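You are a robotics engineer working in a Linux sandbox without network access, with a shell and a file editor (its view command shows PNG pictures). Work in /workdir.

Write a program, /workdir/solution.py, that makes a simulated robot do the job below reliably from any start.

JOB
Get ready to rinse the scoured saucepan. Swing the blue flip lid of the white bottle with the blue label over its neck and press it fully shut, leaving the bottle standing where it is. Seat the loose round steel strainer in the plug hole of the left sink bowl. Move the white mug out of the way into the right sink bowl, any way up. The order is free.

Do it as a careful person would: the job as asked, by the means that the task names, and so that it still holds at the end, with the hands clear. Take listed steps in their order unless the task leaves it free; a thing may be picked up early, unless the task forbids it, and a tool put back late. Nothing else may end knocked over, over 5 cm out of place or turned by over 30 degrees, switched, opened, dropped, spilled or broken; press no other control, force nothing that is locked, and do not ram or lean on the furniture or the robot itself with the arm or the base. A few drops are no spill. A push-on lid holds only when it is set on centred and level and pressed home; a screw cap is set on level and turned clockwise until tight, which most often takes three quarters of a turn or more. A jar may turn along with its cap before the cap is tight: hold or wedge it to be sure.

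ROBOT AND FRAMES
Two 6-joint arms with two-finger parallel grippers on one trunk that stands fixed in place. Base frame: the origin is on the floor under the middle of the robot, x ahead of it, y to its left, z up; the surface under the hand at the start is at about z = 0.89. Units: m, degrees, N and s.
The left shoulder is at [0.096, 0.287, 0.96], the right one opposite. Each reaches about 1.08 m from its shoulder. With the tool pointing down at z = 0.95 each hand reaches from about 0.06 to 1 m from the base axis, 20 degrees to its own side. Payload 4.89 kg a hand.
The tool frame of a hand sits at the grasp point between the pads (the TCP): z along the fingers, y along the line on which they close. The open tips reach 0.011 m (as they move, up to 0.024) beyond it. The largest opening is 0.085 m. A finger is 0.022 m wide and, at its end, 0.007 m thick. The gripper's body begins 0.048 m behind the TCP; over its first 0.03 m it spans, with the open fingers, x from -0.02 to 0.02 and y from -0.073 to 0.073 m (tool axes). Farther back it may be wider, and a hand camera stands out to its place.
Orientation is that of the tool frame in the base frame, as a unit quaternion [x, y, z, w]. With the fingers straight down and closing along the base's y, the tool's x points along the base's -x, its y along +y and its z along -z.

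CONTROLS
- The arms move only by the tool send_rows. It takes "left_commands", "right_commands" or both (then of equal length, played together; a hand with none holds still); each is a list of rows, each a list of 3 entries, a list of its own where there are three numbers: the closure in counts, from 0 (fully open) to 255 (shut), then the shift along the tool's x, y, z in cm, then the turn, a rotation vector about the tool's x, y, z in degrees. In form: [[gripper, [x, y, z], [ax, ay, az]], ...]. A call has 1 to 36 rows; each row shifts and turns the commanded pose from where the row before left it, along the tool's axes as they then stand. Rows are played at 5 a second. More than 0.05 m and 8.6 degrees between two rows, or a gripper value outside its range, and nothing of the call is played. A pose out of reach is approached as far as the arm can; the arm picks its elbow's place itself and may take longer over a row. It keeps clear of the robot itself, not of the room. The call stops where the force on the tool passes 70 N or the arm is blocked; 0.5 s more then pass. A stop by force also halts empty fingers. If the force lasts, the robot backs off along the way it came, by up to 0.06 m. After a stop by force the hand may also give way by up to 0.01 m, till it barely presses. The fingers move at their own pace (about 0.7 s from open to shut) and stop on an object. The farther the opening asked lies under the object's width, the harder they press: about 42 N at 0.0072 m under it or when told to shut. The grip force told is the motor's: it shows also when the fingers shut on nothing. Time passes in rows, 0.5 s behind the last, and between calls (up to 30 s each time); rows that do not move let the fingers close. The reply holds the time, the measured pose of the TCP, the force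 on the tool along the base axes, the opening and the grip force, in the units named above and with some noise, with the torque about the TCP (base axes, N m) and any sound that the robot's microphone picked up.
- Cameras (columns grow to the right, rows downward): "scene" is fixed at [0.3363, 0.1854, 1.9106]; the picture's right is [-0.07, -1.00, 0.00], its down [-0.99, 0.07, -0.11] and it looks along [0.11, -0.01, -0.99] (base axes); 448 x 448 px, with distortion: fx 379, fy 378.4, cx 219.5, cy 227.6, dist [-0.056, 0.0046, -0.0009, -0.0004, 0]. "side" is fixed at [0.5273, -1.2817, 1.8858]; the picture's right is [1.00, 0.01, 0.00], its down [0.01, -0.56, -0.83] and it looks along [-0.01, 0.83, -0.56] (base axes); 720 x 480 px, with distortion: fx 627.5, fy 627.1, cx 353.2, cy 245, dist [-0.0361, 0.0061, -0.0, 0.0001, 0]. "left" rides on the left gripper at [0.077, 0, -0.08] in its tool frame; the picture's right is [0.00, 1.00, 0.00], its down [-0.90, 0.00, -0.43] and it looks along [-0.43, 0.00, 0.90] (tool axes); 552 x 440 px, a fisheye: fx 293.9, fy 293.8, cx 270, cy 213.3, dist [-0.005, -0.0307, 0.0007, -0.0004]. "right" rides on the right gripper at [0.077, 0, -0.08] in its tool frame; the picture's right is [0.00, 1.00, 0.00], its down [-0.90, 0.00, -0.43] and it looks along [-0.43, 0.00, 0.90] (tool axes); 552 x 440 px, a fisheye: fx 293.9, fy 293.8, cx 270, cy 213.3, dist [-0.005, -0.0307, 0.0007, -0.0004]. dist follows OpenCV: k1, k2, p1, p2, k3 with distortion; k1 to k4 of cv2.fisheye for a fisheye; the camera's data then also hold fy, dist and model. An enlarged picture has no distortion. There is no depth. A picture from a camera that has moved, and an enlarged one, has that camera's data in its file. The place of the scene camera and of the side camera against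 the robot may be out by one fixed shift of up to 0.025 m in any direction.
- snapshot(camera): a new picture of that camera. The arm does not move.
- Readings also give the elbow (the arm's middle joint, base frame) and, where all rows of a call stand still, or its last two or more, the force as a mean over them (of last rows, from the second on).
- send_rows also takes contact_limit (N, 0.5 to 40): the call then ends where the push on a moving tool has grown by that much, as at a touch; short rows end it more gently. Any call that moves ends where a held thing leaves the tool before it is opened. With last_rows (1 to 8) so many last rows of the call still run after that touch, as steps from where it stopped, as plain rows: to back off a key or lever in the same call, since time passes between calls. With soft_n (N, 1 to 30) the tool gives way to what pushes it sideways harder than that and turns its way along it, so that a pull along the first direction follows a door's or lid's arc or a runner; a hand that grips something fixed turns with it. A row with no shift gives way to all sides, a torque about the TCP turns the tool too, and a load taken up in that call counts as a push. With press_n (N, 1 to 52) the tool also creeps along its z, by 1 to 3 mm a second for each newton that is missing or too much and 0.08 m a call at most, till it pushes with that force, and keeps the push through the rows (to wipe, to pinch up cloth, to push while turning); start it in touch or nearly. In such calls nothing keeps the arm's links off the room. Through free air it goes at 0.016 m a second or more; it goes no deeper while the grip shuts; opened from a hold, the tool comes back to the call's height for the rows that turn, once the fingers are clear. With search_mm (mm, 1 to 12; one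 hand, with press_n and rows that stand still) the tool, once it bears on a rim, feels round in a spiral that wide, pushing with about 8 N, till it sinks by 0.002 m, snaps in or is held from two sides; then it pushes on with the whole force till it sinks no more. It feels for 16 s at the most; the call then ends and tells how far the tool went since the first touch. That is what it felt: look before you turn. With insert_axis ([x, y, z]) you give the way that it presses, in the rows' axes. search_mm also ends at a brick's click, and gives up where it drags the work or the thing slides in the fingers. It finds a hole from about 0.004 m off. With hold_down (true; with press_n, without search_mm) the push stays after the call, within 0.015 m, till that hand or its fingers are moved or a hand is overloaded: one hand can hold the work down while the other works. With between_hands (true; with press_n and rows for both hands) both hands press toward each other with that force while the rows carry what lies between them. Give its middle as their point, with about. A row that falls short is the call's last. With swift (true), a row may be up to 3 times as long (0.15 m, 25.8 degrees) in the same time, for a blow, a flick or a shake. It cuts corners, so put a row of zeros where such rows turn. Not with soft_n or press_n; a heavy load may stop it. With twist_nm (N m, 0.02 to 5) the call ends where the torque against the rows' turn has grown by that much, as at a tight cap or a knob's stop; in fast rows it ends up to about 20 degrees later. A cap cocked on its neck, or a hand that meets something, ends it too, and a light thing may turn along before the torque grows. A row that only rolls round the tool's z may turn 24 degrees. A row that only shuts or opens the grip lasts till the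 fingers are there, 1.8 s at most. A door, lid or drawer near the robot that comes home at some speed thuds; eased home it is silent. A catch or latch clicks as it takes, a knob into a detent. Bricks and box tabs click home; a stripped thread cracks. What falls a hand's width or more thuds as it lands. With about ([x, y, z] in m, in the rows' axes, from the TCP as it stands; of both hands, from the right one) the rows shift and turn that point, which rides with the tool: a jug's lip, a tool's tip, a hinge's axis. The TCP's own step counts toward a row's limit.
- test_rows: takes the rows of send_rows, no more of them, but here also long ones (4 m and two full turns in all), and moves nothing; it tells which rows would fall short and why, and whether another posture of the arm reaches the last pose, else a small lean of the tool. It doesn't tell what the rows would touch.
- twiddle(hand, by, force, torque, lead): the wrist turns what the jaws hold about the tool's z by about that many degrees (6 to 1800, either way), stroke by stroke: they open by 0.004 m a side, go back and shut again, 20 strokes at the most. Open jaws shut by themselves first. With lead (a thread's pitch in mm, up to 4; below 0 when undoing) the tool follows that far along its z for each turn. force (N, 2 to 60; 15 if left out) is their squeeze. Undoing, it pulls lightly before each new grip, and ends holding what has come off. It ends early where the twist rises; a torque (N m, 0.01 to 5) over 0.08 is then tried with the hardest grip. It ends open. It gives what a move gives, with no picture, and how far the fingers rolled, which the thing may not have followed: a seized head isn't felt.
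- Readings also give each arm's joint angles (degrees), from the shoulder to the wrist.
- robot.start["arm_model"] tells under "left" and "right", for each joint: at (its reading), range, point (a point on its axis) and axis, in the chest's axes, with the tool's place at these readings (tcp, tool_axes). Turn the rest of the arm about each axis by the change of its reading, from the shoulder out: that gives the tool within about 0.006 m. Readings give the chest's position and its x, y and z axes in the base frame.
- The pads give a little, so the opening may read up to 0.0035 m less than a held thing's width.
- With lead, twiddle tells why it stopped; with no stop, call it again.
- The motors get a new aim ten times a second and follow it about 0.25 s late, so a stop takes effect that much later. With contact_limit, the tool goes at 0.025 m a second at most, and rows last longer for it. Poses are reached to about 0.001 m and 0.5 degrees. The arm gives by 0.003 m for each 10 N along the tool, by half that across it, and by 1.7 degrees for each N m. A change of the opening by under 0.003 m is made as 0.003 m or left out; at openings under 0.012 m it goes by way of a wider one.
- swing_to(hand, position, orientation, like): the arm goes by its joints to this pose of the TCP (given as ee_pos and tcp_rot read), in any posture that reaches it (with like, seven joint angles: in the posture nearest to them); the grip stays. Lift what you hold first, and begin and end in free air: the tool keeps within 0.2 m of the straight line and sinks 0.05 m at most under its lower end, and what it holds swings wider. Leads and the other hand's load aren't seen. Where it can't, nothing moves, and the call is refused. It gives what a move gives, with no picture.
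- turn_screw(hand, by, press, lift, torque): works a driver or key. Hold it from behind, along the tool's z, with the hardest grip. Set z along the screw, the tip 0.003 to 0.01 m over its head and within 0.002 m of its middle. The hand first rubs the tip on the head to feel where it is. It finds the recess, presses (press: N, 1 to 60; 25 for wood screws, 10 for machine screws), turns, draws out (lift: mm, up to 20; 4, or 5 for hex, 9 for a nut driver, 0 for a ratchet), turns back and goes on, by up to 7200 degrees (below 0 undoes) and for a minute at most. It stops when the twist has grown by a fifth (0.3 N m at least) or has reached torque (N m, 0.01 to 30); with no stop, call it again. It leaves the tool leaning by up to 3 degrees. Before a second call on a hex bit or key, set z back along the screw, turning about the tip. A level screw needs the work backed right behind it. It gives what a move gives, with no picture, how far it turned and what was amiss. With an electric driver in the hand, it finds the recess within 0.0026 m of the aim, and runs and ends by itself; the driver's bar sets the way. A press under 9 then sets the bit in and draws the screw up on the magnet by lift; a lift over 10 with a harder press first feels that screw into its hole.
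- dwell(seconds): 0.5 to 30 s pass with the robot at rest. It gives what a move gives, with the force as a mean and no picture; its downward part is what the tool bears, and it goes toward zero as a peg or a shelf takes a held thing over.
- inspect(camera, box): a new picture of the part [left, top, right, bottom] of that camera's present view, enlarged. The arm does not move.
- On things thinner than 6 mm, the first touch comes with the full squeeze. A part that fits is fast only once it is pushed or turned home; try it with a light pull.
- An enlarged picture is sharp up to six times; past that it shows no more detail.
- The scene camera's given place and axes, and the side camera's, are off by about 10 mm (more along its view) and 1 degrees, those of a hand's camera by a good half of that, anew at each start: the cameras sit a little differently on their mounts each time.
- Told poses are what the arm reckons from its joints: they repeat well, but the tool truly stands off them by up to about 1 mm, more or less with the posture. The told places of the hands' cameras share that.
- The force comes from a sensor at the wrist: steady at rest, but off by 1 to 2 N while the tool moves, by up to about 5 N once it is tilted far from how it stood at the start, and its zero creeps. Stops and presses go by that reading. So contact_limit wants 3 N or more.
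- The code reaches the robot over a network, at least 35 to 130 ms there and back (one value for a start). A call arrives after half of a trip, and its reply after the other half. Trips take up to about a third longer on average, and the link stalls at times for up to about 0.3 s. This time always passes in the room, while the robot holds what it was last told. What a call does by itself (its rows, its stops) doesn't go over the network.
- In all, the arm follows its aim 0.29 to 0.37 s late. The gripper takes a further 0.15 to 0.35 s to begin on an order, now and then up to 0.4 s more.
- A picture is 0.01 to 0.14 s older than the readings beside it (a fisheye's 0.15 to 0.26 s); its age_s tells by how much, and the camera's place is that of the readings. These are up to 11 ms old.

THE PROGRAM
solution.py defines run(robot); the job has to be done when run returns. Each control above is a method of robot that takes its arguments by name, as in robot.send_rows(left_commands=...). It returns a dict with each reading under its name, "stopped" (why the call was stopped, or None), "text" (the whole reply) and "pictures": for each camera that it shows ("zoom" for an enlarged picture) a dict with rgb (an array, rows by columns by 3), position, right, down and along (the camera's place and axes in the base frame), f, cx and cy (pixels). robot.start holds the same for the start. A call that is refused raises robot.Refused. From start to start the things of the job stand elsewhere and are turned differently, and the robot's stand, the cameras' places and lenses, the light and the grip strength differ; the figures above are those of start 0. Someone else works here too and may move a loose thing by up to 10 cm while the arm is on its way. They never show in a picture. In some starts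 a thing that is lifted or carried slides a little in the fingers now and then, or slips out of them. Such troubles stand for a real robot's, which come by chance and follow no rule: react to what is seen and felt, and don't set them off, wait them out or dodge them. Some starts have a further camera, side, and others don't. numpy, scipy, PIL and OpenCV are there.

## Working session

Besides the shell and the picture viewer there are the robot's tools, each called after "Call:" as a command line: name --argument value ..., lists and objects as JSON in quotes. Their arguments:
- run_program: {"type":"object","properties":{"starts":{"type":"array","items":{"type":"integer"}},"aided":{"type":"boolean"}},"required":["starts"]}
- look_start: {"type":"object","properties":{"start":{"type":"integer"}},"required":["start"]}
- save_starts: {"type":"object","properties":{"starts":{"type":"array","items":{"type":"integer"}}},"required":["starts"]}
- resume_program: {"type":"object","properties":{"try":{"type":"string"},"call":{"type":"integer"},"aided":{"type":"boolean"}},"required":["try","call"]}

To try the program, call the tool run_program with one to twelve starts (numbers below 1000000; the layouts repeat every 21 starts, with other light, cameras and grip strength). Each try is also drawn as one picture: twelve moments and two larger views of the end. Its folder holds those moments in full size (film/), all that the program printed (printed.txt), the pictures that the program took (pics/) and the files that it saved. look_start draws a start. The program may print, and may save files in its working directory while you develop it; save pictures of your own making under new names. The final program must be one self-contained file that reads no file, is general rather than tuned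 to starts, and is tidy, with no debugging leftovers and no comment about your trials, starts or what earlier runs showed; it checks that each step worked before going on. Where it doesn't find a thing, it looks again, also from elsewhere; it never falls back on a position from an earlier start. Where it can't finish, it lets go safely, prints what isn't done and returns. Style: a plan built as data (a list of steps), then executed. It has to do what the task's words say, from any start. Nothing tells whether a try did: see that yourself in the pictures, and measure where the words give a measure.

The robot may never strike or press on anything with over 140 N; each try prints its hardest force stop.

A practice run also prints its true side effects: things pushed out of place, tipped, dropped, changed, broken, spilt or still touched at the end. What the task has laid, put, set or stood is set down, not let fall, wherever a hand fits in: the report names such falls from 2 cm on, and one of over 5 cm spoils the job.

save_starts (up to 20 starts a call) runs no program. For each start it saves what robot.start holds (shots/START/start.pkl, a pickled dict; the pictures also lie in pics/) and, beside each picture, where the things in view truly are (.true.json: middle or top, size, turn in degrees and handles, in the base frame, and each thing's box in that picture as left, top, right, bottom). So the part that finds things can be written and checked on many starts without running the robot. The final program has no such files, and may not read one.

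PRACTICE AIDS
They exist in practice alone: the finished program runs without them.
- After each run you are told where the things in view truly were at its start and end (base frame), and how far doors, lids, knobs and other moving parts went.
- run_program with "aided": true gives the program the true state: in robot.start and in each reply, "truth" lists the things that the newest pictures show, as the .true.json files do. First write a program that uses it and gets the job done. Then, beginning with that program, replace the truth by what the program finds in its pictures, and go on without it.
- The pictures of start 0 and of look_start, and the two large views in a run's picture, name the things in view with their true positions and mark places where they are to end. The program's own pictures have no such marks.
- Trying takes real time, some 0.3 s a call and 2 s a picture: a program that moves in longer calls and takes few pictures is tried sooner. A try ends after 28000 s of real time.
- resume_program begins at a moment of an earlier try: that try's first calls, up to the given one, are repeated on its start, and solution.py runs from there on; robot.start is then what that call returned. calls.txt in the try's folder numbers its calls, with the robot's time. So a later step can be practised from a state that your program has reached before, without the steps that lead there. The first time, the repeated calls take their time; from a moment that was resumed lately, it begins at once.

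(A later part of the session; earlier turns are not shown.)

```bash
cd /workdir; mkdir -p dev; cat > dev/table.py <<'E'
import json,glob,pickle,sys
def truth(s):
    T={}
    for f in sorted(glob.glob(f'shots/{s}/pics/*.true.json')):
        for t in json.load(open(f))['things']: T[t['name']]=t
    return T
if __name__=='__main__':
  S=sorted(int(p.split('/')[1]) for p in glob.glob('shots/*'))
  for n in ['left plug hole','right sink bowl','sink strainer','mug','cream cleaner','cream cleaner flip lid','saucepan','drinking glass','tap spout','tap lever']:
    print(n)
    for s in S:
        t=truth(s).get(n)
        print('  ',s,{k:v for k,v in t.items() if k not in('name','box','moves','shut_open')} if t else None)
  for s in S:
    d=pickle.load(open(f'shots/{s}/start.pkl','rb'))
    print(s,d['left_ee_pos'],d['right_ee_pos'],list(d['pictures']),d['pictures']['scene']['position'],d['pictures']['scene']['f'],d['pictures']['left']['f'], sorted(set(truth(s))-set(truth(0))))
E
python3 dev/table.py | sed "s/'//g; s/foot_top_z/z/; s/centre/c/; s/handles/h/"
```

```text
left plug hole
   0 {top: [0.584, 0.385, 0.749], size: [0.078, 0.078], yaw: -90.0}
   1 {top: [0.534, 0.385, 0.749], size: [0.078, 0.078], yaw: -90.0}
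   2 {top: [0.534, 0.385, 0.749], size: [0.078, 0.078], yaw: -90.0}
   3 {top: [0.534, 0.435, 0.749], size: [0.078, 0.078], yaw: -90.0}
   4 {top: [0.534, 0.385, 0.749], size: [0.078, 0.078], yaw: -90.0}
   5 {top: [0.584, 0.385, 0.749], size: [0.078, 0.078], yaw: -90.0}
   6 {top: [0.534, 0.385, 0.749], size: [0.078, 0.078], yaw: -90.0}
   7 {top: [0.584, 0.385, 0.749], size: [0.078, 0.078], yaw: -90.0}
   8 {top: [0.584, 0.385, 0.749], size: [0.078, 0.078], yaw: -90.0}
   9 {top: [0.584, 0.385, 0.749], size: [0.078, 0.078], yaw: -90.0}
   10 {top: [0.584, 0.385, 0.749], size: [0.078, 0.078], yaw: -90.0}
   11 {top: [0.534, 0.435, 0.749], size: [0.078, 0.078], yaw: -90.0}
   12 {top: [0.584, 0.385, 0.749], size: [0.078, 0.078], yaw: -90.0}
   13 None
   14 None
   15 {top: [0.584, 0.385, 0.749], size: [0.078, 0.078], yaw: -90.0}
   16 {top: [0.584, 0.385, 0.749], size: [0.078, 0.078], yaw: -90.0}
   17 {top: [0.584, 0.385, 0.749], size: [0.078, 0.078], yaw: -90.0}
   18 {top: [0.534, 0.435, 0.749], size: [0.078, 0.078], yaw: -90.0}
   19 {top: [0.584, 0.385, 0.749], size: [0.078, 0.078], yaw: -90.0}
   20 {top: [0.584, 0.385, 0.749], size: [0.078, 0.078], yaw: -90.0}
   21 {top: [0.584, 0.385, 0.749], size: [0.078, 0.078], yaw: -90.0}
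   22 {top: [0.534, 0.385, 0.749], size: [0.078, 0.078], yaw: -90.0}
   23 {top: [0.534, 0.385, 0.749], size: [0.078, 0.078], yaw: -90.0}
right sink bowl
   0 {top: [0.594, -0.051, 0.773], size: [0.27, 0.25], yaw: -90.0}
   1 {top: [0.544, -0.051, 0.773], size: [0.27, 0.25], yaw: -90.0}
   2 {top: [0.544, -0.051, 0.773], size: [0.27, 0.25], yaw: -90.0}
   3 {top: [0.544, -0.001, 0.773], size: [0.27, 0.25], yaw: -90.0}
   4 {top: [0.544, -0.051, 0.773], size: [0.27, 0.25], yaw: -90.0}
   5 {top: [0.594, -0.051, 0.773], size: [0.27, 0.25], yaw: -90.0}
   6 {top: [0.544, -0.051, 0.773], size: [0.27, 0.25], yaw: -90.0}
   7 {top: [0.594, -0.051, 0.773], size: [0.27, 0.25], yaw: -90.0}
   8 {top: [0.594, -0.051, 0.773], size: [0.27, 0.25], yaw: -90.0}
   9 {top: [0.594, -0.051, 0.773], size: [0.27, 0.25], yaw: -90.0}
   10 {top: [0.594, -0.051, 0.773], size: [0.27, 0.25], yaw: -90.0}
   11 {top: [0.544, -0.001, 0.773], size: [0.27, 0.25], yaw: -90.0}
   12 {top: [0.594, -0.051, 0.773], size: [0.27, 0.25], yaw: -90.0}
   13 {top: [0.594, -0.051, 0.773], size: [0.27, 0.25], yaw: -90.0}
   14 {top: [0.544, -0.001, 0.773], size: [0.27, 0.25], yaw: -90.0}
   15 {top: [0.594, -0.051, 0.773], size: [0.27, 0.25], yaw: -90.0}
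   16 {top: [0.594, -0.051, 0.773], size: [0.27, 0.25], yaw: -90.0}
   17 {top: [0.594, -0.051, 0.773], size: [0.27, 0.25], yaw: -90.0}
   18 {top: [0.544, -0.001, 0.773], size: [0.27, 0.25], yaw: -90.0}
   19 {top: [0.594, -0.051, 0.773], size: [0.27, 0.25], yaw: -90.0}
   20 {top: [0.594, -0.051, 0.773], size: [0.27, 0.25], yaw: -90.0}
   21 {top: [0.594, -0.051, 0.773], size: [0.27, 0.25], yaw: -90.0}
   22 {top: [0.544, -0.051, 0.773], size: [0.27, 0.25], yaw: -90.0}
   23 {top: [0.544, -0.051, 0.773], size: [0.27, 0.25], yaw: -90.0}
sink strainer
   0 {c: [0.329, 0.373, 0.91], size: [0.073, 0.074, 0.02], yaw: -173.0, tilt: 0, z: [0.9, 0.919], h: [[0.328, 0.373, 0.916]]}
   1 {c: [0.275, 0.244, 0.91], size: [0.073, 0.074, 0.02], yaw: -6.0, tilt: 0, z: [0.9, 0.919], h: [[0.275, 0.244, 0.916]]}
   2 {c: [0.275, 0.318, 0.91], size: [0.073, 0.074, 0.02], yaw: -90.0, tilt: 0, z: [0.9, 0.919], h: [[0.275, 0.317, 0.916]]}
   3 {c: [0.275, 0.368, 0.91], size: [0.073, 0.074, 0.02], yaw: -90.0, tilt: 0, z: [0.9, 0.919], h: [[0.275, 0.367, 0.916]]}
   4 {c: [0.275, 0.318, 0.91], size: [0.073, 0.074, 0.02], yaw: -90.0, tilt: 0, z: [0.9, 0.919], h: [[0.275, 0.317, 0.916]]}
   5 {c: [0.325, 0.318, 0.91], size: [0.073, 0.074, 0.02], yaw: -90.0, tilt: 0, z: [0.9, 0.919], h: [[0.325, 0.317, 0.916]]}
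   6 {c: [0.275, 0.318, 0.91], size: [0.073, 0.074, 0.02], yaw: -90.0, tilt: 0, z: [0.9, 0.919], h: [[0.275, 0.317, 0.916]]}
   7 {c: [0.325, 0.318, 0.91], size: [0.073, 0.074, 0.02], yaw: -90.0, tilt: 0, z: [0.9, 0.919], h: [[0.325, 0.317, 0.916]]}
   8 {c: [0.325, 0.318, 0.91], size: [0.073, 0.074, 0.02], yaw: -90.0, tilt: 0, z: [0.9, 0.919], h: [[0.325, 0.317, 0.916]]}
   9 {c: [0.325, 0.318, 0.91], size: [0.073, 0.074, 0.02], yaw: -90.0, tilt: 0, z: [0.9, 0.919], h: [[0.325, 0.317, 0.916]]}
   10 {c: [0.325, 0.318, 0.91], size: [0.073, 0.074, 0.02], yaw: -90.0, tilt: 0, z: [0.9, 0.919], h: [[0.325, 0.317, 0.916]]}
   11 {c: [0.275, 0.368, 0.91], size: [0.073, 0.074, 0.02], yaw: -90.0, tilt: 0, z: [0.9, 0.919], h: [[0.275, 0.367, 0.916]]}
   12 {c: [0.325, 0.318, 0.91], size: [0.073, 0.074, 0.02], yaw: -90.0, tilt: 0, z: [0.9, 0.919], h: [[0.325, 0.317, 0.916]]}
   13 {c: [0.325, 0.318, 0.91], size: [0.073, 0.074, 0.02], yaw: -90.0, tilt: 0, z: [0.9, 0.919], h: [[0.325, 0.317, 0.916]]}
   14 {c: [0.275, 0.368, 0.91], size: [0.073, 0.074, 0.02], yaw: -90.0, tilt: 0, z: [0.9, 0.919], h: [[0.275, 0.367, 0.916]]}
   15 {c: [0.325, 0.318, 0.91], size: [0.073, 0.074, 0.02], yaw: -90.0, tilt: 0, z: [0.9, 0.919], h: [[0.325, 0.317, 0.916]]}
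   16 {c: [0.325, 0.318, 0.91], size: [0.073, 0.074, 0.02], yaw: -90.0, tilt: 0, z: [0.9, 0.919], h: [[0.325, 0.317, 0.916]]}
   17 {c: [0.325, 0.318, 0.91], size: [0.073, 0.074, 0.02], yaw: -90.0, tilt: 0, z: [0.9, 0.919], h: [[0.325, 0.317, 0.916]]}
   18 {c: [0.275, 0.368, 0.91], size: [0.073, 0.074, 0.02], yaw: -90.0, tilt: 0, z: [0.9, 0.919], h: [[0.275, 0.367, 0.916]]}
   19 {c: [0.325, 0.318, 0.91], size: [0.073, 0.074, 0.02], yaw: -90.0, tilt: 0, z: [0.9, 0.919], h: [[0.325, 0.317, 0.916]]}
   20 {c: [0.325, 0.318, 0.91], size: [0.073, 0.074, 0.02], yaw: -90.0, tilt: 0, z: [0.9, 0.919], h: [[0.325, 0.317, 0.916]]}
   21 {c: [0.329, 0.373, 0.91], size: [0.073, 0.074, 0.02], yaw: -173.0, tilt: 0, z: [0.9, 0.919], h: [[0.328, 0.373, 0.916]]}
   22 {c: [0.275, 0.244, 0.91], size: [0.073, 0.074, 0.02], yaw: -6.0, tilt: 0, z: [0.9, 0.919], h: [[0.275, 0.244, 0.916]]}
   23 {c: [0.275, 0.318, 0.91], size: [0.073, 0.074, 0.02], yaw: -90.0, tilt: 0, z: [0.9, 0.919], h: [[0.275, 0.317, 0.916]]}
mug
   0 {c: [0.51, 0.258, 0.813], size: [0.104, 0.069, 0.081], yaw: 102.0, tilt: 180, z: [0.773, 0.854], h: [[0.5, 0.302, 0.799]]}
   1 {c: [0.46, 0.258, 0.813], size: [0.104, 0.069, 0.081], yaw: 102.0, tilt: 180, z: [0.773, 0.854], h: [[0.45, 0.302, 0.799]]}
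   2 {c: [0.46, 0.258, 0.813], size: [0.104, 0.069, 0.081], yaw: 102.0, tilt: 180, z: [0.773, 0.854], h: [[0.45, 0.302, 0.799]]}
   3 {c: [0.46, 0.308, 0.813], size: [0.104, 0.069, 0.081], yaw: 102.0, tilt: 180, z: [0.773, 0.854], h: [[0.45, 0.352, 0.799]]}
   4 {c: [0.46, 0.258, 0.813], size: [0.104, 0.069, 0.081], yaw: 102.0, tilt: 180, z: [0.773, 0.854], h: [[0.45, 0.302, 0.799]]}
   5 {c: [0.51, 0.258, 0.813], size: [0.104, 0.069, 0.081], yaw: 102.0, tilt: 180, z: [0.773, 0.854], h: [[0.5, 0.302, 0.799]]}
   6 {c: [0.46, 0.258, 0.813], size: [0.104, 0.069, 0.081], yaw: 102.0, tilt: 180, z: [0.773, 0.854], h: [[0.45, 0.302, 0.799]]}
   7 {c: [0.51, 0.258, 0.813], size: [0.104, 0.069, 0.081], yaw: 102.0, tilt: 180, z: [0.773, 0.854], h: [[0.5, 0.302, 0.799]]}
   8 {c: [0.51, 0.258, 0.813], size: [0.104, 0.069, 0.081], yaw: 102.0, tilt: 180, z: [0.773, 0.854], h: [[0.5, 0.302, 0.799]]}
   9 {c: [0.51, 0.258, 0.813], size: [0.104, 0.069, 0.081], yaw: 102.0, tilt: 180, z: [0.773, 0.854], h: [[0.5, 0.302, 0.799]]}
   10 {c: [0.51, 0.258, 0.813], size: [0.104, 0.069, 0.081], yaw: 102.0, tilt: 180, z: [0.773, 0.854], h: [[0.5, 0.302, 0.799]]}
   11 {c: [0.46, 0.308, 0.813], size: [0.104, 0.069, 0.081], yaw: 102.0, tilt: 180, z: [0.773, 0.854], h: [[0.45, 0.352, 0.799]]}
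   12 {c: [0.51, 0.258, 0.813], size: [0.104, 0.069, 0.081], yaw: 102.0, tilt: 180, z: [0.773, 0.854], h: [[0.5, 0.302, 0.799]]}
   13 {c: [0.51, 0.258, 0.813], size: [0.104, 0.069, 0.081], yaw: 102.0, tilt: 180, z: [0.773, 0.854], h: [[0.5, 0.302, 0.799]]}
   14 {c: [0.46, 0.308, 0.813], size: [0.104, 0.069, 0.081], yaw: 102.0, tilt: 180, z: [0.773, 0.854], h: [[0.45, 0.352, 0.799]]}
   15 {c: [0.51, 0.258, 0.813], size: [0.104, 0.069, 0.081], yaw: 102.0, tilt: 180, z: [0.773, 0.854], h: [[0.5, 0.302, 0.799]]}
   16 {c: [0.51, 0.258, 0.813], size: [0.104, 0.069, 0.081], yaw: 102.0, tilt: 180, z: [0.773, 0.854], h: [[0.5, 0.302, 0.799]]}
   17 {c: [0.51, 0.258, 0.813], size: [0.104, 0.069, 0.081], yaw: 102.0, tilt: 180, z: [0.773, 0.854], h: [[0.5, 0.302, 0.799]]}
   18 {c: [0.46, 0.308, 0.813], size: [0.104, 0.069, 0.081], yaw: 102.0, tilt: 180, z: [0.773, 0.854], h: [[0.45, 0.352, 0.799]]}
   19 {c: [0.51, 0.258, 0.813], size: [0.104, 0.069, 0.081], yaw: 102.0, tilt: 180, z: [0.773, 0.854], h: [[0.5, 0.302, 0.799]]}
   20 {c: [0.51, 0.258, 0.813], size: [0.104, 0.069, 0.081], yaw: 102.0, tilt: 180, z: [0.773, 0.854], h: [[0.5, 0.302, 0.799]]}
   21 {c: [0.51, 0.258, 0.813], size: [0.104, 0.069, 0.081], yaw: 102.0, tilt: 180, z: [0.773, 0.854], h: [[0.5, 0.302, 0.799]]}
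   22 {c: [0.46, 0.258, 0.813], size: [0.104, 0.069, 0.081], yaw: 102.0, tilt: 180, z: [0.773, 0.854], h: [[0.45, 0.302, 0.799]]}
   23 {c: [0.46, 0.258, 0.813], size: [0.104, 0.069, 0.081], yaw: 102.0, tilt: 180, z: [0.773, 0.854], h: [[0.45, 0.302, 0.799]]}
cream cleaner
   0 {c: [0.64, 0.02, 0.876], size: [0.08, 0.046, 0.205], yaw: -90.0, tilt: 0, z: [0.773, 0.978]}
   1 {c: [0.59, 0.02, 0.876], size: [0.08, 0.046, 0.205], yaw: -90.0, tilt: 0, z: [0.773, 0.978]}
   2 {c: [0.59, 0.02, 0.876], size: [0.08, 0.046, 0.205], yaw: -90.0, tilt: 0, z: [0.773, 0.978]}
   3 {c: [0.59, 0.07, 0.876], size: [0.08, 0.046, 0.205], yaw: -90.0, tilt: 0, z: [0.773, 0.978]}
   4 {c: [0.59, 0.02, 0.876], size: [0.08, 0.046, 0.205], yaw: -90.0, tilt: 0, z: [0.773, 0.978]}
   5 {c: [0.64, 0.02, 0.876], size: [0.08, 0.046, 0.205], yaw: -90.0, tilt: 0, z: [0.773, 0.978]}
   6 {c: [0.59, 0.02, 0.876], size: [0.08, 0.046, 0.205], yaw: -90.0, tilt: 0, z: [0.773, 0.978]}
   7 None
   8 {c: [0.64, 0.02, 0.876], size: [0.08, 0.046, 0.205], yaw: -90.0, tilt: 0, z: [0.773, 0.978]}
   9 None
   10 None
   11 {c: [0.59, 0.07, 0.876], size: [0.08, 0.046, 0.205], yaw: -90.0, tilt: 0, z: [0.773, 0.978]}
   12 None
   13 None
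   14 {c: [0.59, 0.07, 0.876], size: [0.08, 0.046, 0.205], yaw: -90.0, tilt: 0, z: [0.773, 0.978]}
   15 None
   16 None
   17 {c: [0.64, 0.02, 0.876], size: [0.08, 0.046, 0.205], yaw: -90.0, tilt: 0, z: [0.773, 0.978]}
   18 {c: [0.59, 0.07, 0.876], size: [0.08, 0.046, 0.205], yaw: -90.0, tilt: 0, z: [0.773, 0.978]}
   19 {c: [0.64, 0.02, 0.876], size: [0.08, 0.046, 0.205], yaw: -90.0, tilt: 0, z: [0.773, 0.978]}
   20 {c: [0.64, 0.02, 0.876], size: [0.08, 0.046, 0.205], yaw: -90.0, tilt: 0, z: [0.773, 0.978]}
   21 {c: [0.64, 0.02, 0.876], size: [0.08, 0.046, 0.205], yaw: -90.0, tilt: 0, z: [0.773, 0.978]}
   22 {c: [0.59, 0.02, 0.876], size: [0.08, 0.046, 0.205], yaw: -90.0, tilt: 0, z: [0.773, 0.978]}
   23 {c: [0.59, 0.02, 0.876], size: [0.08, 0.046, 0.205], yaw: -90.0, tilt: 0, z: [0.773, 0.978]}
cream cleaner flip lid
   0 {c: [0.673, 0.02, 0.995], h: [[0.681, 0.02, 1.016]], axis: [0.0, 1.0, 0.0], pivot: [0.66, 0.02, 0.98], now: 120.0}
   1 {c: [0.623, 0.02, 0.995], h: [[0.631, 0.02, 1.016]], axis: [0.0, 1.0, 0.0], pivot: [0.61, 0.02, 0.98], now: 120.0}
   2 {c: [0.623, 0.02, 0.995], h: [[0.631, 0.02, 1.016]], axis: [0.0, 1.0, 0.0], pivot: [0.61, 0.02, 0.98], now: 120.0}
   3 {c: [0.623, 0.07, 0.995], h: [[0.631, 0.07, 1.016]], axis: [0.0, 1.0, 0.0], pivot: [0.61, 0.07, 0.98], now: 120.0}
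   4 {c: [0.623, 0.02, 0.995], h: [[0.631, 0.02, 1.016]], axis: [0.0, 1.0, 0.0], pivot: [0.61, 0.02, 0.98], now: 120.0}
   5 {c: [0.673, 0.02, 0.995], h: [[0.681, 0.02, 1.016]], axis: [0.0, 1.0, 0.0], pivot: [0.66, 0.02, 0.98], now: 120.0}
   6 {c: [0.623, 0.02, 0.995], h: [[0.631, 0.02, 1.016]], axis: [0.0, 1.0, 0.0], pivot: [0.61, 0.02, 0.98], now: 120.0}
   7 {c: [0.673, 0.02, 0.995], h: [[0.681, 0.02, 1.016]], axis: [0.0, 1.0, 0.0], pivot: [0.66, 0.02, 0.98], now: 120.0}
   8 {c: [0.673, 0.02, 0.995], h: [[0.681, 0.02, 1.016]], axis: [0.0, 1.0, 0.0], pivot: [0.66, 0.02, 0.98], now: 120.0}
   9 {c: [0.673, 0.02, 0.995], h: [[0.681, 0.02, 1.016]], axis: [0.0, 1.0, 0.0], pivot: [0.66, 0.02, 0.98], now: 120.0}
   10 {c: [0.673, 0.02, 0.995], h: [[0.681, 0.02, 1.016]], axis: [0.0, 1.0, 0.0], pivot: [0.66, 0.02, 0.98], now: 120.0}
   11 {c: [0.623, 0.07, 0.995], h: [[0.631, 0.07, 1.016]], axis: [0.0, 1.0, 0.0], pivot: [0.61, 0.07, 0.98], now: 120.0}
   12 {c: [0.673, 0.02, 0.995], h: [[0.681, 0.02, 1.016]], axis: [0.0, 1.0, 0.0], pivot: [0.66, 0.02, 0.98], now: 120.0}
   13 {c: [0.673, 0.02, 0.995], h: [[0.681, 0.02, 1.016]], axis: [0.0, 1.0, 0.0], pivot: [0.66, 0.02, 0.98], now: 120.0}
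   14 {c: [0.623, 0.07, 0.995], h: [[0.631, 0.07, 1.016]], axis: [0.0, 1.0, 0.0], pivot: [0.61, 0.07, 0.98], now: 120.0}
   15 {c: [0.673, 0.02, 0.995], h: [[0.681, 0.02, 1.016]], axis: [0.0, 1.0, 0.0], pivot: [0.66, 0.02, 0.98], now: 120.0}
   16 {c: [0.673, 0.02, 0.995], h: [[0.681, 0.02, 1.016]], axis: [0.0, 1.0, 0.0], pivot: [0.66, 0.02, 0.98], now: 120.0}
   17 {c: [0.673, 0.02, 0.995], h: [[0.681, 0.02, 1.016]], axis: [0.0, 1.0, 0.0], pivot: [0.66, 0.02, 0.98], now: 120.0}
   18 {c: [0.623, 0.07, 0.995], h: [[0.631, 0.07, 1.016]], axis: [0.0, 1.0, 0.0], pivot: [0.61, 0.07, 0.98], now: 120.0}
   19 {c: [0.673, 0.02, 0.995], h: [[0.681, 0.02, 1.016]], axis: [0.0, 1.0, 0.0], pivot: [0.66, 0.02, 0.98], now: 120.0}
   20 {c: [0.673, 0.02, 0.995], h: [[0.681, 0.02, 1.016]], axis: [0.0, 1.0, 0.0], pivot: [0.66, 0.02, 0.98], now: 120.0}
   21 {c: [0.673, 0.02, 0.995], h: [[0.681, 0.02, 1.016]], axis: [0.0, 1.0, 0.0], pivot: [0.66, 0.02, 0.98], now: 120.0}
   22 {c: [0.623, 0.02, 0.995], h: [[0.631, 0.02, 1.016]], axis: [0.0, 1.0, 0.0], pivot: [0.61, 0.02, 0.98], now: 120.0}
   23 {c: [0.623, 0.02, 0.995], h: [[0.631, 0.02, 1.016]], axis: [0.0, 1.0, 0.0], pivot: [0.61, 0.02, 0.98], now: 120.0}
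saucepan
   0 {c: [0.588, 0.322, 0.818], size: [0.317, 0.171, 0.089], yaw: 134.0, tilt: 180, z: [0.773, 0.862], h: [[0.521, 0.391, 0.797]]}
   1 {c: [0.538, 0.322, 0.818], size: [0.317, 0.171, 0.089], yaw: 134.0, tilt: 180, z: [0.773, 0.862], h: [[0.471, 0.391, 0.797]]}
   2 {c: [0.538, 0.322, 0.818], size: [0.317, 0.171, 0.089], yaw: 134.0, tilt: 180, z: [0.773, 0.862], h: [[0.471, 0.391, 0.797]]}
   3 {c: [0.538, 0.372, 0.818], size: [0.317, 0.171, 0.089], yaw: 134.0, tilt: 180, z: [0.773, 0.862], h: [[0.471, 0.441, 0.797]]}
   4 {c: [0.538, 0.322, 0.818], size: [0.317, 0.171, 0.089], yaw: 134.0, tilt: 180, z: [0.773, 0.862], h: [[0.471, 0.391, 0.797]]}
   5 {c: [0.588, 0.322, 0.818], size: [0.317, 0.171, 0.089], yaw: 134.0, tilt: 180, z: [0.773, 0.862], h: [[0.521, 0.391, 0.797]]}
   6 {c: [0.538, 0.322, 0.818], size: [0.317, 0.171, 0.089], yaw: 134.0, tilt: 180, z: [0.773, 0.862], h: [[0.471, 0.391, 0.797]]}
   7 {c: [0.588, 0.322, 0.818], size: [0.317, 0.171, 0.089], yaw: 134.0, tilt: 180, z: [0.773, 0.862], h: [[0.521, 0.391, 0.797]]}
   8 {c: [0.588, 0.322, 0.818], size: [0.317, 0.171, 0.089], yaw: 134.0, tilt: 180, z: [0.773, 0.862], h: [[0.521, 0.391, 0.797]]}
   9 {c: [0.588, 0.322, 0.818], size: [0.317, 0.171, 0.089], yaw: 134.0, tilt: 180, z: [0.773, 0.862], h: [[0.521, 0.391, 0.797]]}
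   10 None
   11 {c: [0.538, 0.372, 0.818], size: [0.317, 0.171, 0.089], yaw: 134.0, tilt: 180, z: [0.773, 0.862], h: [[0.471, 0.441, 0.797]]}
   12 {c: [0.588, 0.322, 0.818], size: [0.317, 0.171, 0.089], yaw: 134.0, tilt: 180, z: [0.773, 0.862], h: [[0.521, 0.391, 0.797]]}
   13 None
   14 None
   15 None
   16 {c: [0.588, 0.322, 0.818], size: [0.317, 0.171, 0.089], yaw: 134.0, tilt: 180, z: [0.773, 0.862], h: [[0.521, 0.391, 0.797]]}
   17 None
   18 {c: [0.538, 0.372, 0.818], size: [0.317, 0.171, 0.089], yaw: 134.0, tilt: 180, z: [0.773, 0.862], h: [[0.471, 0.441, 0.797]]}
   19 None
   20 {c: [0.588, 0.322, 0.818], size: [0.317, 0.171, 0.089], yaw: 134.0, tilt: 180, z: [0.773, 0.862], h: [[0.521, 0.391, 0.797]]}
   21 {c: [0.588, 0.322, 0.818], size: [0.317, 0.171, 0.089], yaw: 134.0, tilt: 180, z: [0.773, 0.862], h: [[0.521, 0.391, 0.797]]}
   22 {c: [0.538, 0.322, 0.818], size: [0.317, 0.171, 0.089], yaw: 134.0, tilt: 180, z: [0.773, 0.862], h: [[0.471, 0.391, 0.797]]}
   23 {c: [0.538, 0.322, 0.818], size: [0.317, 0.171, 0.089], yaw: 134.0, tilt: 180, z: [0.773, 0.862], h: [[0.471, 0.391, 0.797]]}
drinking glass
   0 {c: [0.665, 0.419, 0.829], size: [0.059, 0.058, 0.112], yaw: -90.0, tilt: 180, z: [0.773, 0.885]}
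   1 {c: [0.615, 0.419, 0.829], size: [0.059, 0.058, 0.112], yaw: -90.0, tilt: 180, z: [0.773, 0.885]}
   2 {c: [0.615, 0.419, 0.829], size: [0.059, 0.058, 0.112], yaw: -90.0, tilt: 180, z: [0.773, 0.885]}
   3 {c: [0.615, 0.469, 0.829], size: [0.059, 0.058, 0.112], yaw: -90.0, tilt: 180, z: [0.773, 0.885]}
   4 {c: [0.615, 0.419, 0.829], size: [0.059, 0.058, 0.112], yaw: -90.0, tilt: 180, z: [0.773, 0.885]}
   5 None
   6 {c: [0.615, 0.419, 0.829], size: [0.059, 0.058, 0.112], yaw: -90.0, tilt: 180, z: [0.773, 0.885]}
   7 {c: [0.665, 0.419, 0.829], size: [0.059, 0.058, 0.112], yaw: -90.0, tilt: 180, z: [0.773, 0.885]}
   8 None
   9 {c: [0.665, 0.419, 0.829], size: [0.059, 0.058, 0.112], yaw: -90.0, tilt: 180, z: [0.773, 0.885]}
   10 None
   11 None
   12 {c: [0.665, 0.419, 0.829], size: [0.059, 0.058, 0.112], yaw: -90.0, tilt: 180, z: [0.773, 0.885]}
   13 None
   14 None
   15 None
   16 {c: [0.665, 0.419, 0.829], size: [0.059, 0.058, 0.112], yaw: -90.0, tilt: 180, z: [0.773, 0.885]}
   17 None
   18 {c: [0.615, 0.469, 0.829], size: [0.059, 0.058, 0.112], yaw: -90.0, tilt: 180, z: [0.773, 0.885]}
   19 None
   20 {c: [0.665, 0.419, 0.829], size: [0.059, 0.058, 0.112], yaw: -90.0, tilt: 180, z: [0.773, 0.885]}
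   21 {c: [0.665, 0.419, 0.829], size: [0.059, 0.058, 0.112], yaw: -90.0, tilt: 180, z: [0.773, 0.885]}
   22 {c: [0.615, 0.419, 0.829], size: [0.059, 0.058, 0.112], yaw: -90.0, tilt: 180, z: [0.773, 0.885]}
   23 {c: [0.615, 0.419, 0.829], size: [0.059, 0.058, 0.112], yaw: -90.0, tilt: 180, z: [0.773, 0.885]}
tap spout
   0 {c: [0.691, 0.194, 0.954], h: [[0.64, 0.271, 1.004]], axis: [0.0, 0.0, 1.0], pivot: [0.733, 0.131, 0.892], now: 0.0}
   1 {c: [0.641, 0.194, 0.954], h: [[0.59, 0.271, 1.004]], axis: [0.0, 0.0, 1.0], pivot: [0.683, 0.131, 0.892], now: 0.0}
   2 {c: [0.641, 0.194, 0.954], h: [[0.59, 0.271, 1.004]], axis: [0.0, 0.0, 1.0], pivot: [0.683, 0.131, 0.892], now: 0.0}
   3 {c: [0.641, 0.244, 0.954], h: [[0.59, 0.321, 1.004]], axis: [0.0, 0.0, 1.0], pivot: [0.683, 0.181, 0.892], now: 0.0}
   4 {c: [0.641, 0.194, 0.954], h: [[0.59, 0.271, 1.004]], axis: [0.0, 0.0, 1.0], pivot: [0.683, 0.131, 0.892], now: 0.0}
   5 {c: [0.691, 0.194, 0.954], h: [[0.64, 0.271, 1.004]], axis: [0.0, 0.0, 1.0], pivot: [0.733, 0.131, 0.892], now: 0.0}
   6 {c: [0.641, 0.194, 0.954], h: [[0.59, 0.271, 1.004]], axis: [0.0, 0.0, 1.0], pivot: [0.683, 0.131, 0.892], now: 0.0}
   7 {c: [0.691, 0.194, 0.954], h: [[0.64, 0.271, 1.004]], axis: [0.0, 0.0, 1.0], pivot: [0.733, 0.131, 0.892], now: 0.0}
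   8 {c: [0.691, 0.194, 0.954], h: [[0.64, 0.271, 1.004]], axis: [0.0, 0.0, 1.0], pivot: [0.733, 0.131, 0.892], now: 0.0}
   9 {c: [0.691, 0.194, 0.954], h: [[0.64, 0.271, 1.004]], axis: [0.0, 0.0, 1.0], pivot: [0.733, 0.131, 0.892], now: 0.0}
   10 {c: [0.691, 0.194, 0.954], h: [[0.64, 0.271, 1.004]], axis: [0.0, 0.0, 1.0], pivot: [0.733, 0.131, 0.892], now: 0.0}
   11 {c: [0.641, 0.244, 0.954], h: [[0.59, 0.321, 1.004]], axis: [0.0, 0.0, 1.0], pivot: [0.683, 0.181, 0.892], now: 0.0}
   12 {c: [0.691, 0.194, 0.954], h: [[0.64, 0.271, 1.004]], axis: [0.0, 0.0, 1.0], pivot: [0.733, 0.131, 0.892], now: 0.0}
   13 {c: [0.691, 0.194, 0.954], h: [[0.64, 0.271, 1.004]], axis: [0.0, 0.0, 1.0], pivot: [0.733, 0.131, 0.892], now: 0.0}
   14 {c: [0.641, 0.244, 0.954], h: [[0.59, 0.321, 1.004]], axis: [0.0, 0.0, 1.0], pivot: [0.683, 0.181, 0.892], now: 0.0}
   15 {c: [0.691, 0.194, 0.954], h: [[0.64, 0.271, 1.004]], axis: [0.0, 0.0, 1.0], pivot: [0.733, 0.131, 0.892], now: 0.0}
   16 {c: [0.691, 0.194, 0.954], h: [[0.64, 0.271, 1.004]], axis: [0.0, 0.0, 1.0], pivot: [0.733, 0.131, 0.892], now: 0.0}
   17 {c: [0.691, 0.194, 0.954], h: [[0.64, 0.271, 1.004]], axis: [0.0, 0.0, 1.0], pivot: [0.733, 0.131, 0.892], now: 0.0}
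   18 {c: [0.641, 0.244, 0.954], h: [[0.59, 0.321, 1.004]], axis: [0.0, 0.0, 1.0], pivot: [0.683, 0.181, 0.892], now: 0.0}
   19 {c: [0.691, 0.194, 0.954], h: [[0.64, 0.271, 1.004]], axis: [0.0, 0.0, 1.0], pivot: [0.733, 0.131, 0.892], now: 0.0}
   20 {c: [0.691, 0.194, 0.954], h: [[0.64, 0.271, 1.004]], axis: [0.0, 0.0, 1.0], pivot: [0.733, 0.131, 0.892], now: 0.0}
   21 {c: [0.691, 0.194, 0.954], h: [[0.64, 0.271, 1.004]], axis: [0.0, 0.0, 1.0], pivot: [0.733, 0.131, 0.892], now: 0.0}
   22 {c: [0.641, 0.194, 0.954], h: [[0.59, 0.271, 1.004]], axis: [0.0, 0.0, 1.0], pivot: [0.683, 0.131, 0.892], now: 0.0}
   23 {c: [0.641, 0.194, 0.954], h: [[0.59, 0.271, 1.004]], axis: [0.0, 0.0, 1.0], pivot: [0.683, 0.131, 0.892], now: 0.0}
tap lever
   0 {c: [0.721, 0.12, 0.988], h: [[0.676, 0.075, 1.005]], axis: [-0.71, 0.71, 0.0], pivot: [0.741, 0.14, 0.977], now: -0.0}
   1 {c: [0.671, 0.12, 0.988], h: [[0.626, 0.075, 1.005]], axis: [-0.71, 0.71, 0.0], pivot: [0.691, 0.14, 0.977], now: -0.0}
   2 {c: [0.671, 0.12, 0.988], h: [[0.626, 0.075, 1.005]], axis: [-0.71, 0.71, 0.0], pivot: [0.691, 0.14, 0.977], now: -0.0}
   3 {c: [0.671, 0.17, 0.988], h: [[0.626, 0.125, 1.005]], axis: [-0.71, 0.71, 0.0], pivot: [0.691, 0.19, 0.977], now: -0.0}
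   4 {c: [0.671, 0.12, 0.988], h: [[0.626, 0.075, 1.005]], axis: [-0.71, 0.71, 0.0], pivot: [0.691, 0.14, 0.977], now: -0.0}
   5 {c: [0.721, 0.12, 0.988], h: [[0.676, 0.075, 1.005]], axis: [-0.71, 0.71, 0.0], pivot: [0.741, 0.14, 0.977], now: -0.0}
   6 {c: [0.671, 0.12, 0.988], h: [[0.626, 0.075, 1.005]], axis: [-0.71, 0.71, 0.0], pivot: [0.691, 0.14, 0.977], now: -0.0}
   7 {c: [0.721, 0.12, 0.988], h: [[0.676, 0.075, 1.005]], axis: [-0.71, 0.71, 0.0], pivot: [0.741, 0.14, 0.977], now: -0.0}
   8 {c: [0.721, 0.12, 0.988], h: [[0.676, 0.075, 1.005]], axis: [-0.71, 0.71, 0.0], pivot: [0.741, 0.14, 0.977], now: -0.0}
   9 {c: [0.721, 0.12, 0.988], h: [[0.676, 0.075, 1.005]], axis: [-0.71, 0.71, 0.0], pivot: [0.741, 0.14, 0.977], now: -0.0}
   10 None
   11 {c: [0.671, 0.17, 0.988], h: [[0.626, 0.125, 1.005]], axis: [-0.71, 0.71, 0.0], pivot: [0.691, 0.19, 0.977], now: -0.0}
   12 {c: [0.721, 0.12, 0.988], h: [[0.676, 0.075, 1.005]], axis: [-0.71, 0.71, 0.0], pivot: [0.741, 0.14, 0.977], now: -0.0}
   13 {c: [0.721, 0.12, 0.988], h: [[0.676, 0.075, 1.005]], axis: [-0.71, 0.71, 0.0], pivot: [0.741, 0.14, 0.977], now: -0.0}
   14 {c: [0.671, 0.17, 0.988], h: [[0.626, 0.125, 1.005]], axis: [-0.71, 0.71, 0.0], pivot: [0.691, 0.19, 0.977], now: -0.0}
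   15 None
   16 {c: [0.721, 0.12, 0.988], h: [[0.676, 0.075, 1.005]], axis: [-0.71, 0.71, 0.0], pivot: [0.741, 0.14, 0.977], now: -0.0}
   17 {c: [0.721, 0.12, 0.988], h: [[0.676, 0.075, 1.005]], axis: [-0.71, 0.71, 0.0], pivot: [0.741, 0.14, 0.977], now: -0.0}
   18 {c: [0.671, 0.17, 0.988], h: [[0.626, 0.125, 1.005]], axis: [-0.71, 0.71, 0.0], pivot: [0.691, 0.19, 0.977], now: -0.0}
   19 {c: [0.721, 0.12, 0.988], h: [[0.676, 0.075, 1.005]], axis: [-0.71, 0.71, 0.0], pivot: [0.741, 0.14, 0.977], now: -0.0}
   20 {c: [0.721, 0.12, 0.988], h: [[0.676, 0.075, 1.005]], axis: [-0.71, 0.71, 0.0], pivot: [0.741, 0.14, 0.977], now: -0.0}
   21 {c: [0.721, 0.12, 0.988], h: [[0.676, 0.075, 1.005]], axis: [-0.71, 0.71, 0.0], pivot: [0.741, 0.14, 0.977], now: -0.0}
   22 {c: [0.671, 0.12, 0.988], h: [[0.626, 0.075, 1.005]], axis: [-0.71, 0.71, 0.0], pivot: [0.691, 0.14, 0.977], now: -0.0}
   23 {c: [0.671, 0.12, 0.988], h: [[0.626, 0.075, 1.005]], axis: [-0.71, 0.71, 0.0], pivot: [0.691, 0.14, 0.977], now: -0.0}
0 [0.4913, 0.3964, 1.1975] [0.4675, -0.0777, 1.1819] [scene, right, left, side] [0.3363 0.1854 1.9106] 379.0 293.9 []
1 [0.4663, 0.3848, 1.1664] [0.3869, -0.0276, 1.212] [scene, right, left, side] [0.2202 0.1927 1.904 ] 429.5 293.9 []
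2 [0.5107, 0.3796, 1.1927] [0.3837, -0.0576, 1.2328] [scene, right, left, side] [0.2981 0.161  1.9137] 554.4 293.9 []
3 [0.4442, 0.4012, 1.1688] [0.4737, -0.0287, 1.1685] [scene, right, left, side] [0.1951 0.1985 1.8992] 537.3 293.9 []
4 [0.5671, 0.3717, 1.1699] [0.4718, -0.0481, 1.1789] [scene, right, left, side] [0.1944 0.0551 1.9003] 567.6 293.9 []
5 [0.4412, 0.3467, 1.2298] [0.467, -0.082, 1.1623] [scene, right, left, side] [ 0.3272 -0.0306  1.9014] 461.2 293.9 []
6 [0.489, 0.4297, 1.1812] [0.473, -0.0365, 1.1578] [scene, right, left, side] [0.0676 0.1702 1.8713] 520.9 293.9 []
7 [0.5458, 0.3598, 1.2074] [0.3777, -0.0881, 1.2279] [scene, right, left, side] [0.2933 0.1298 1.9106] 567.6 293.9 []
8 [0.432, 0.3573, 1.2253] [0.464, -0.0985, 1.1879] [scene, right, left, side] [0.066  0.2028 1.8485] 408.3 293.9 []
9 [0.488, 0.3489, 1.1943] [0.3827, -0.0613, 1.2353] [scene, right, left, side] [0.2278 0.1165 1.9001] 427.0 293.9 []
10 [0.4255, 0.3649, 1.2519] [0.3764, -0.0955, 1.244] [scene, right, left, side] [0.296  0.0444 1.9077] 437.2 293.9 []
11 [0.3809, 0.4111, 1.2276] [0.3878, 0.0119, 1.2037] [scene, right, left, side] [0.0981 0.0867 1.8728] 567.6 293.9 []
12 [0.5667, 0.3688, 1.1799] [0.5276, -0.6119, 1.247] [scene, right, left, side] [ 0.1546 -0.023   1.9813] 320.7 293.9 [dish rack, drip tray]
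13 [0.4046, 0.247, 1.2466] [0.4178, -0.5361, 1.1485] [scene, right, left, side] [ 0.29   -0.1286  1.9727] 348.2 293.9 [dish rack, drip tray]
14 [0.3742, 0.2922, 1.238] [0.3842, -0.0518, 1.1977] [scene, right, left, side] [0.3186 0.1159 1.9116] 486.0 293.9 []
15 [0.4303, 0.3591, 1.2366] [0.3833, -0.0606, 1.2325] [scene, right, left, side] [0.1566 0.23   1.8761] 396.6 293.9 []
16 [0.449, 0.3364, 1.1935] [0.3783, -0.0878, 1.2419] [scene, right, left, side] [0.2927 0.0333 1.9063] 430.0 293.9 []
17 [0.4492, 0.4044, 1.2488] [0.4671, -0.0808, 1.1961] [scene, right, left, side] [0.154  0.1004 1.8823] 463.2 293.9 []
18 [0.4082, 0.3841, 1.2276] [0.3862, -0.0453, 1.2187] [scene, right, left, side] [0.1156 0.0625 1.8751] 567.6 293.9 []
19 [0.4408, 0.3461, 1.2509] [0.3794, -0.0811, 1.2176] [scene, right, left, side] [0.3562 0.1846 1.9134] 481.9 293.9 []
20 [0.4649, 0.417, 1.2259] [0.4688, -0.0709, 1.1827] [scene, right, left, side] [0.1093 0.2439 1.8597] 504.0 293.9 []
21 [0.4812, 0.37, 1.2011] [0.465, -0.0939, 1.1942] [scene, right, left, side] [0.1994 0.1399 1.892 ] 424.6 293.9 []
22 [0.5094, 0.3071, 1.2168] [0.4731, -0.0348, 1.1483] [scene, right, left, side] [-0.0552  0.2407  2.1929] 567.6 293.9 []
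23 [0.4265, 0.364, 1.2139] [0.4606, -0.1134, 1.2068] [scene, right, left, side] [0.1644 0.0441 1.8937] 540.4 293.9 []
```

```bash
cd /workdir; cat > dev/mont.py <<'E'
import sys,cv2,numpy as np
def mont(files,out,cols,scale=1.0):
    ims=[cv2.imread(f) for f in files]
    ims=[cv2.resize(i,None,fx=scale,fy=scale,interpolation=cv2.INTER_CUBIC if scale>1 else cv2.INTER_AREA) for i in ims]
    h=max(i.shape[0] for i in ims); w=max(i.shape[1] for i in ims)
    rows=(len(ims)+cols-1)//cols
    M=np.zeros((rows*h,cols*w,3),np.uint8)
    for k,i in enumerate(ims):
        M[k//cols*h:k//cols*h+i.shape[0],k%cols*w:k%cols*w+i.shape[1]]=i
        cv2.putText(M,'/'.join(files[k].split('/')[-3:]),(k%cols*w+3,k//cols*h+12),0,0.4,(0,255,255),1)
    cv2.imwrite(out,M)
if __name__=='__main__':
    mont(sys.argv[4:],sys.argv[1],int(sys.argv[2]),float(sys.argv[3]))
E
python3 dev/mont.py dev/a.png 1 2.2 shots/0/pics/000_left.png; python3 dev/mont.py dev/b.png 1 2.2 shots/0/pics/000_right.png;  python3 dev/mont.py dev/c.png 1 2 shots/0/pics/000_side.png; python3 dev/mont.py dev/d.png 4 0.75 shots/{1,2,3,4,5,6,7,8,12,13,14,22}/pics/000_left.png
```

```text
(no output)
```

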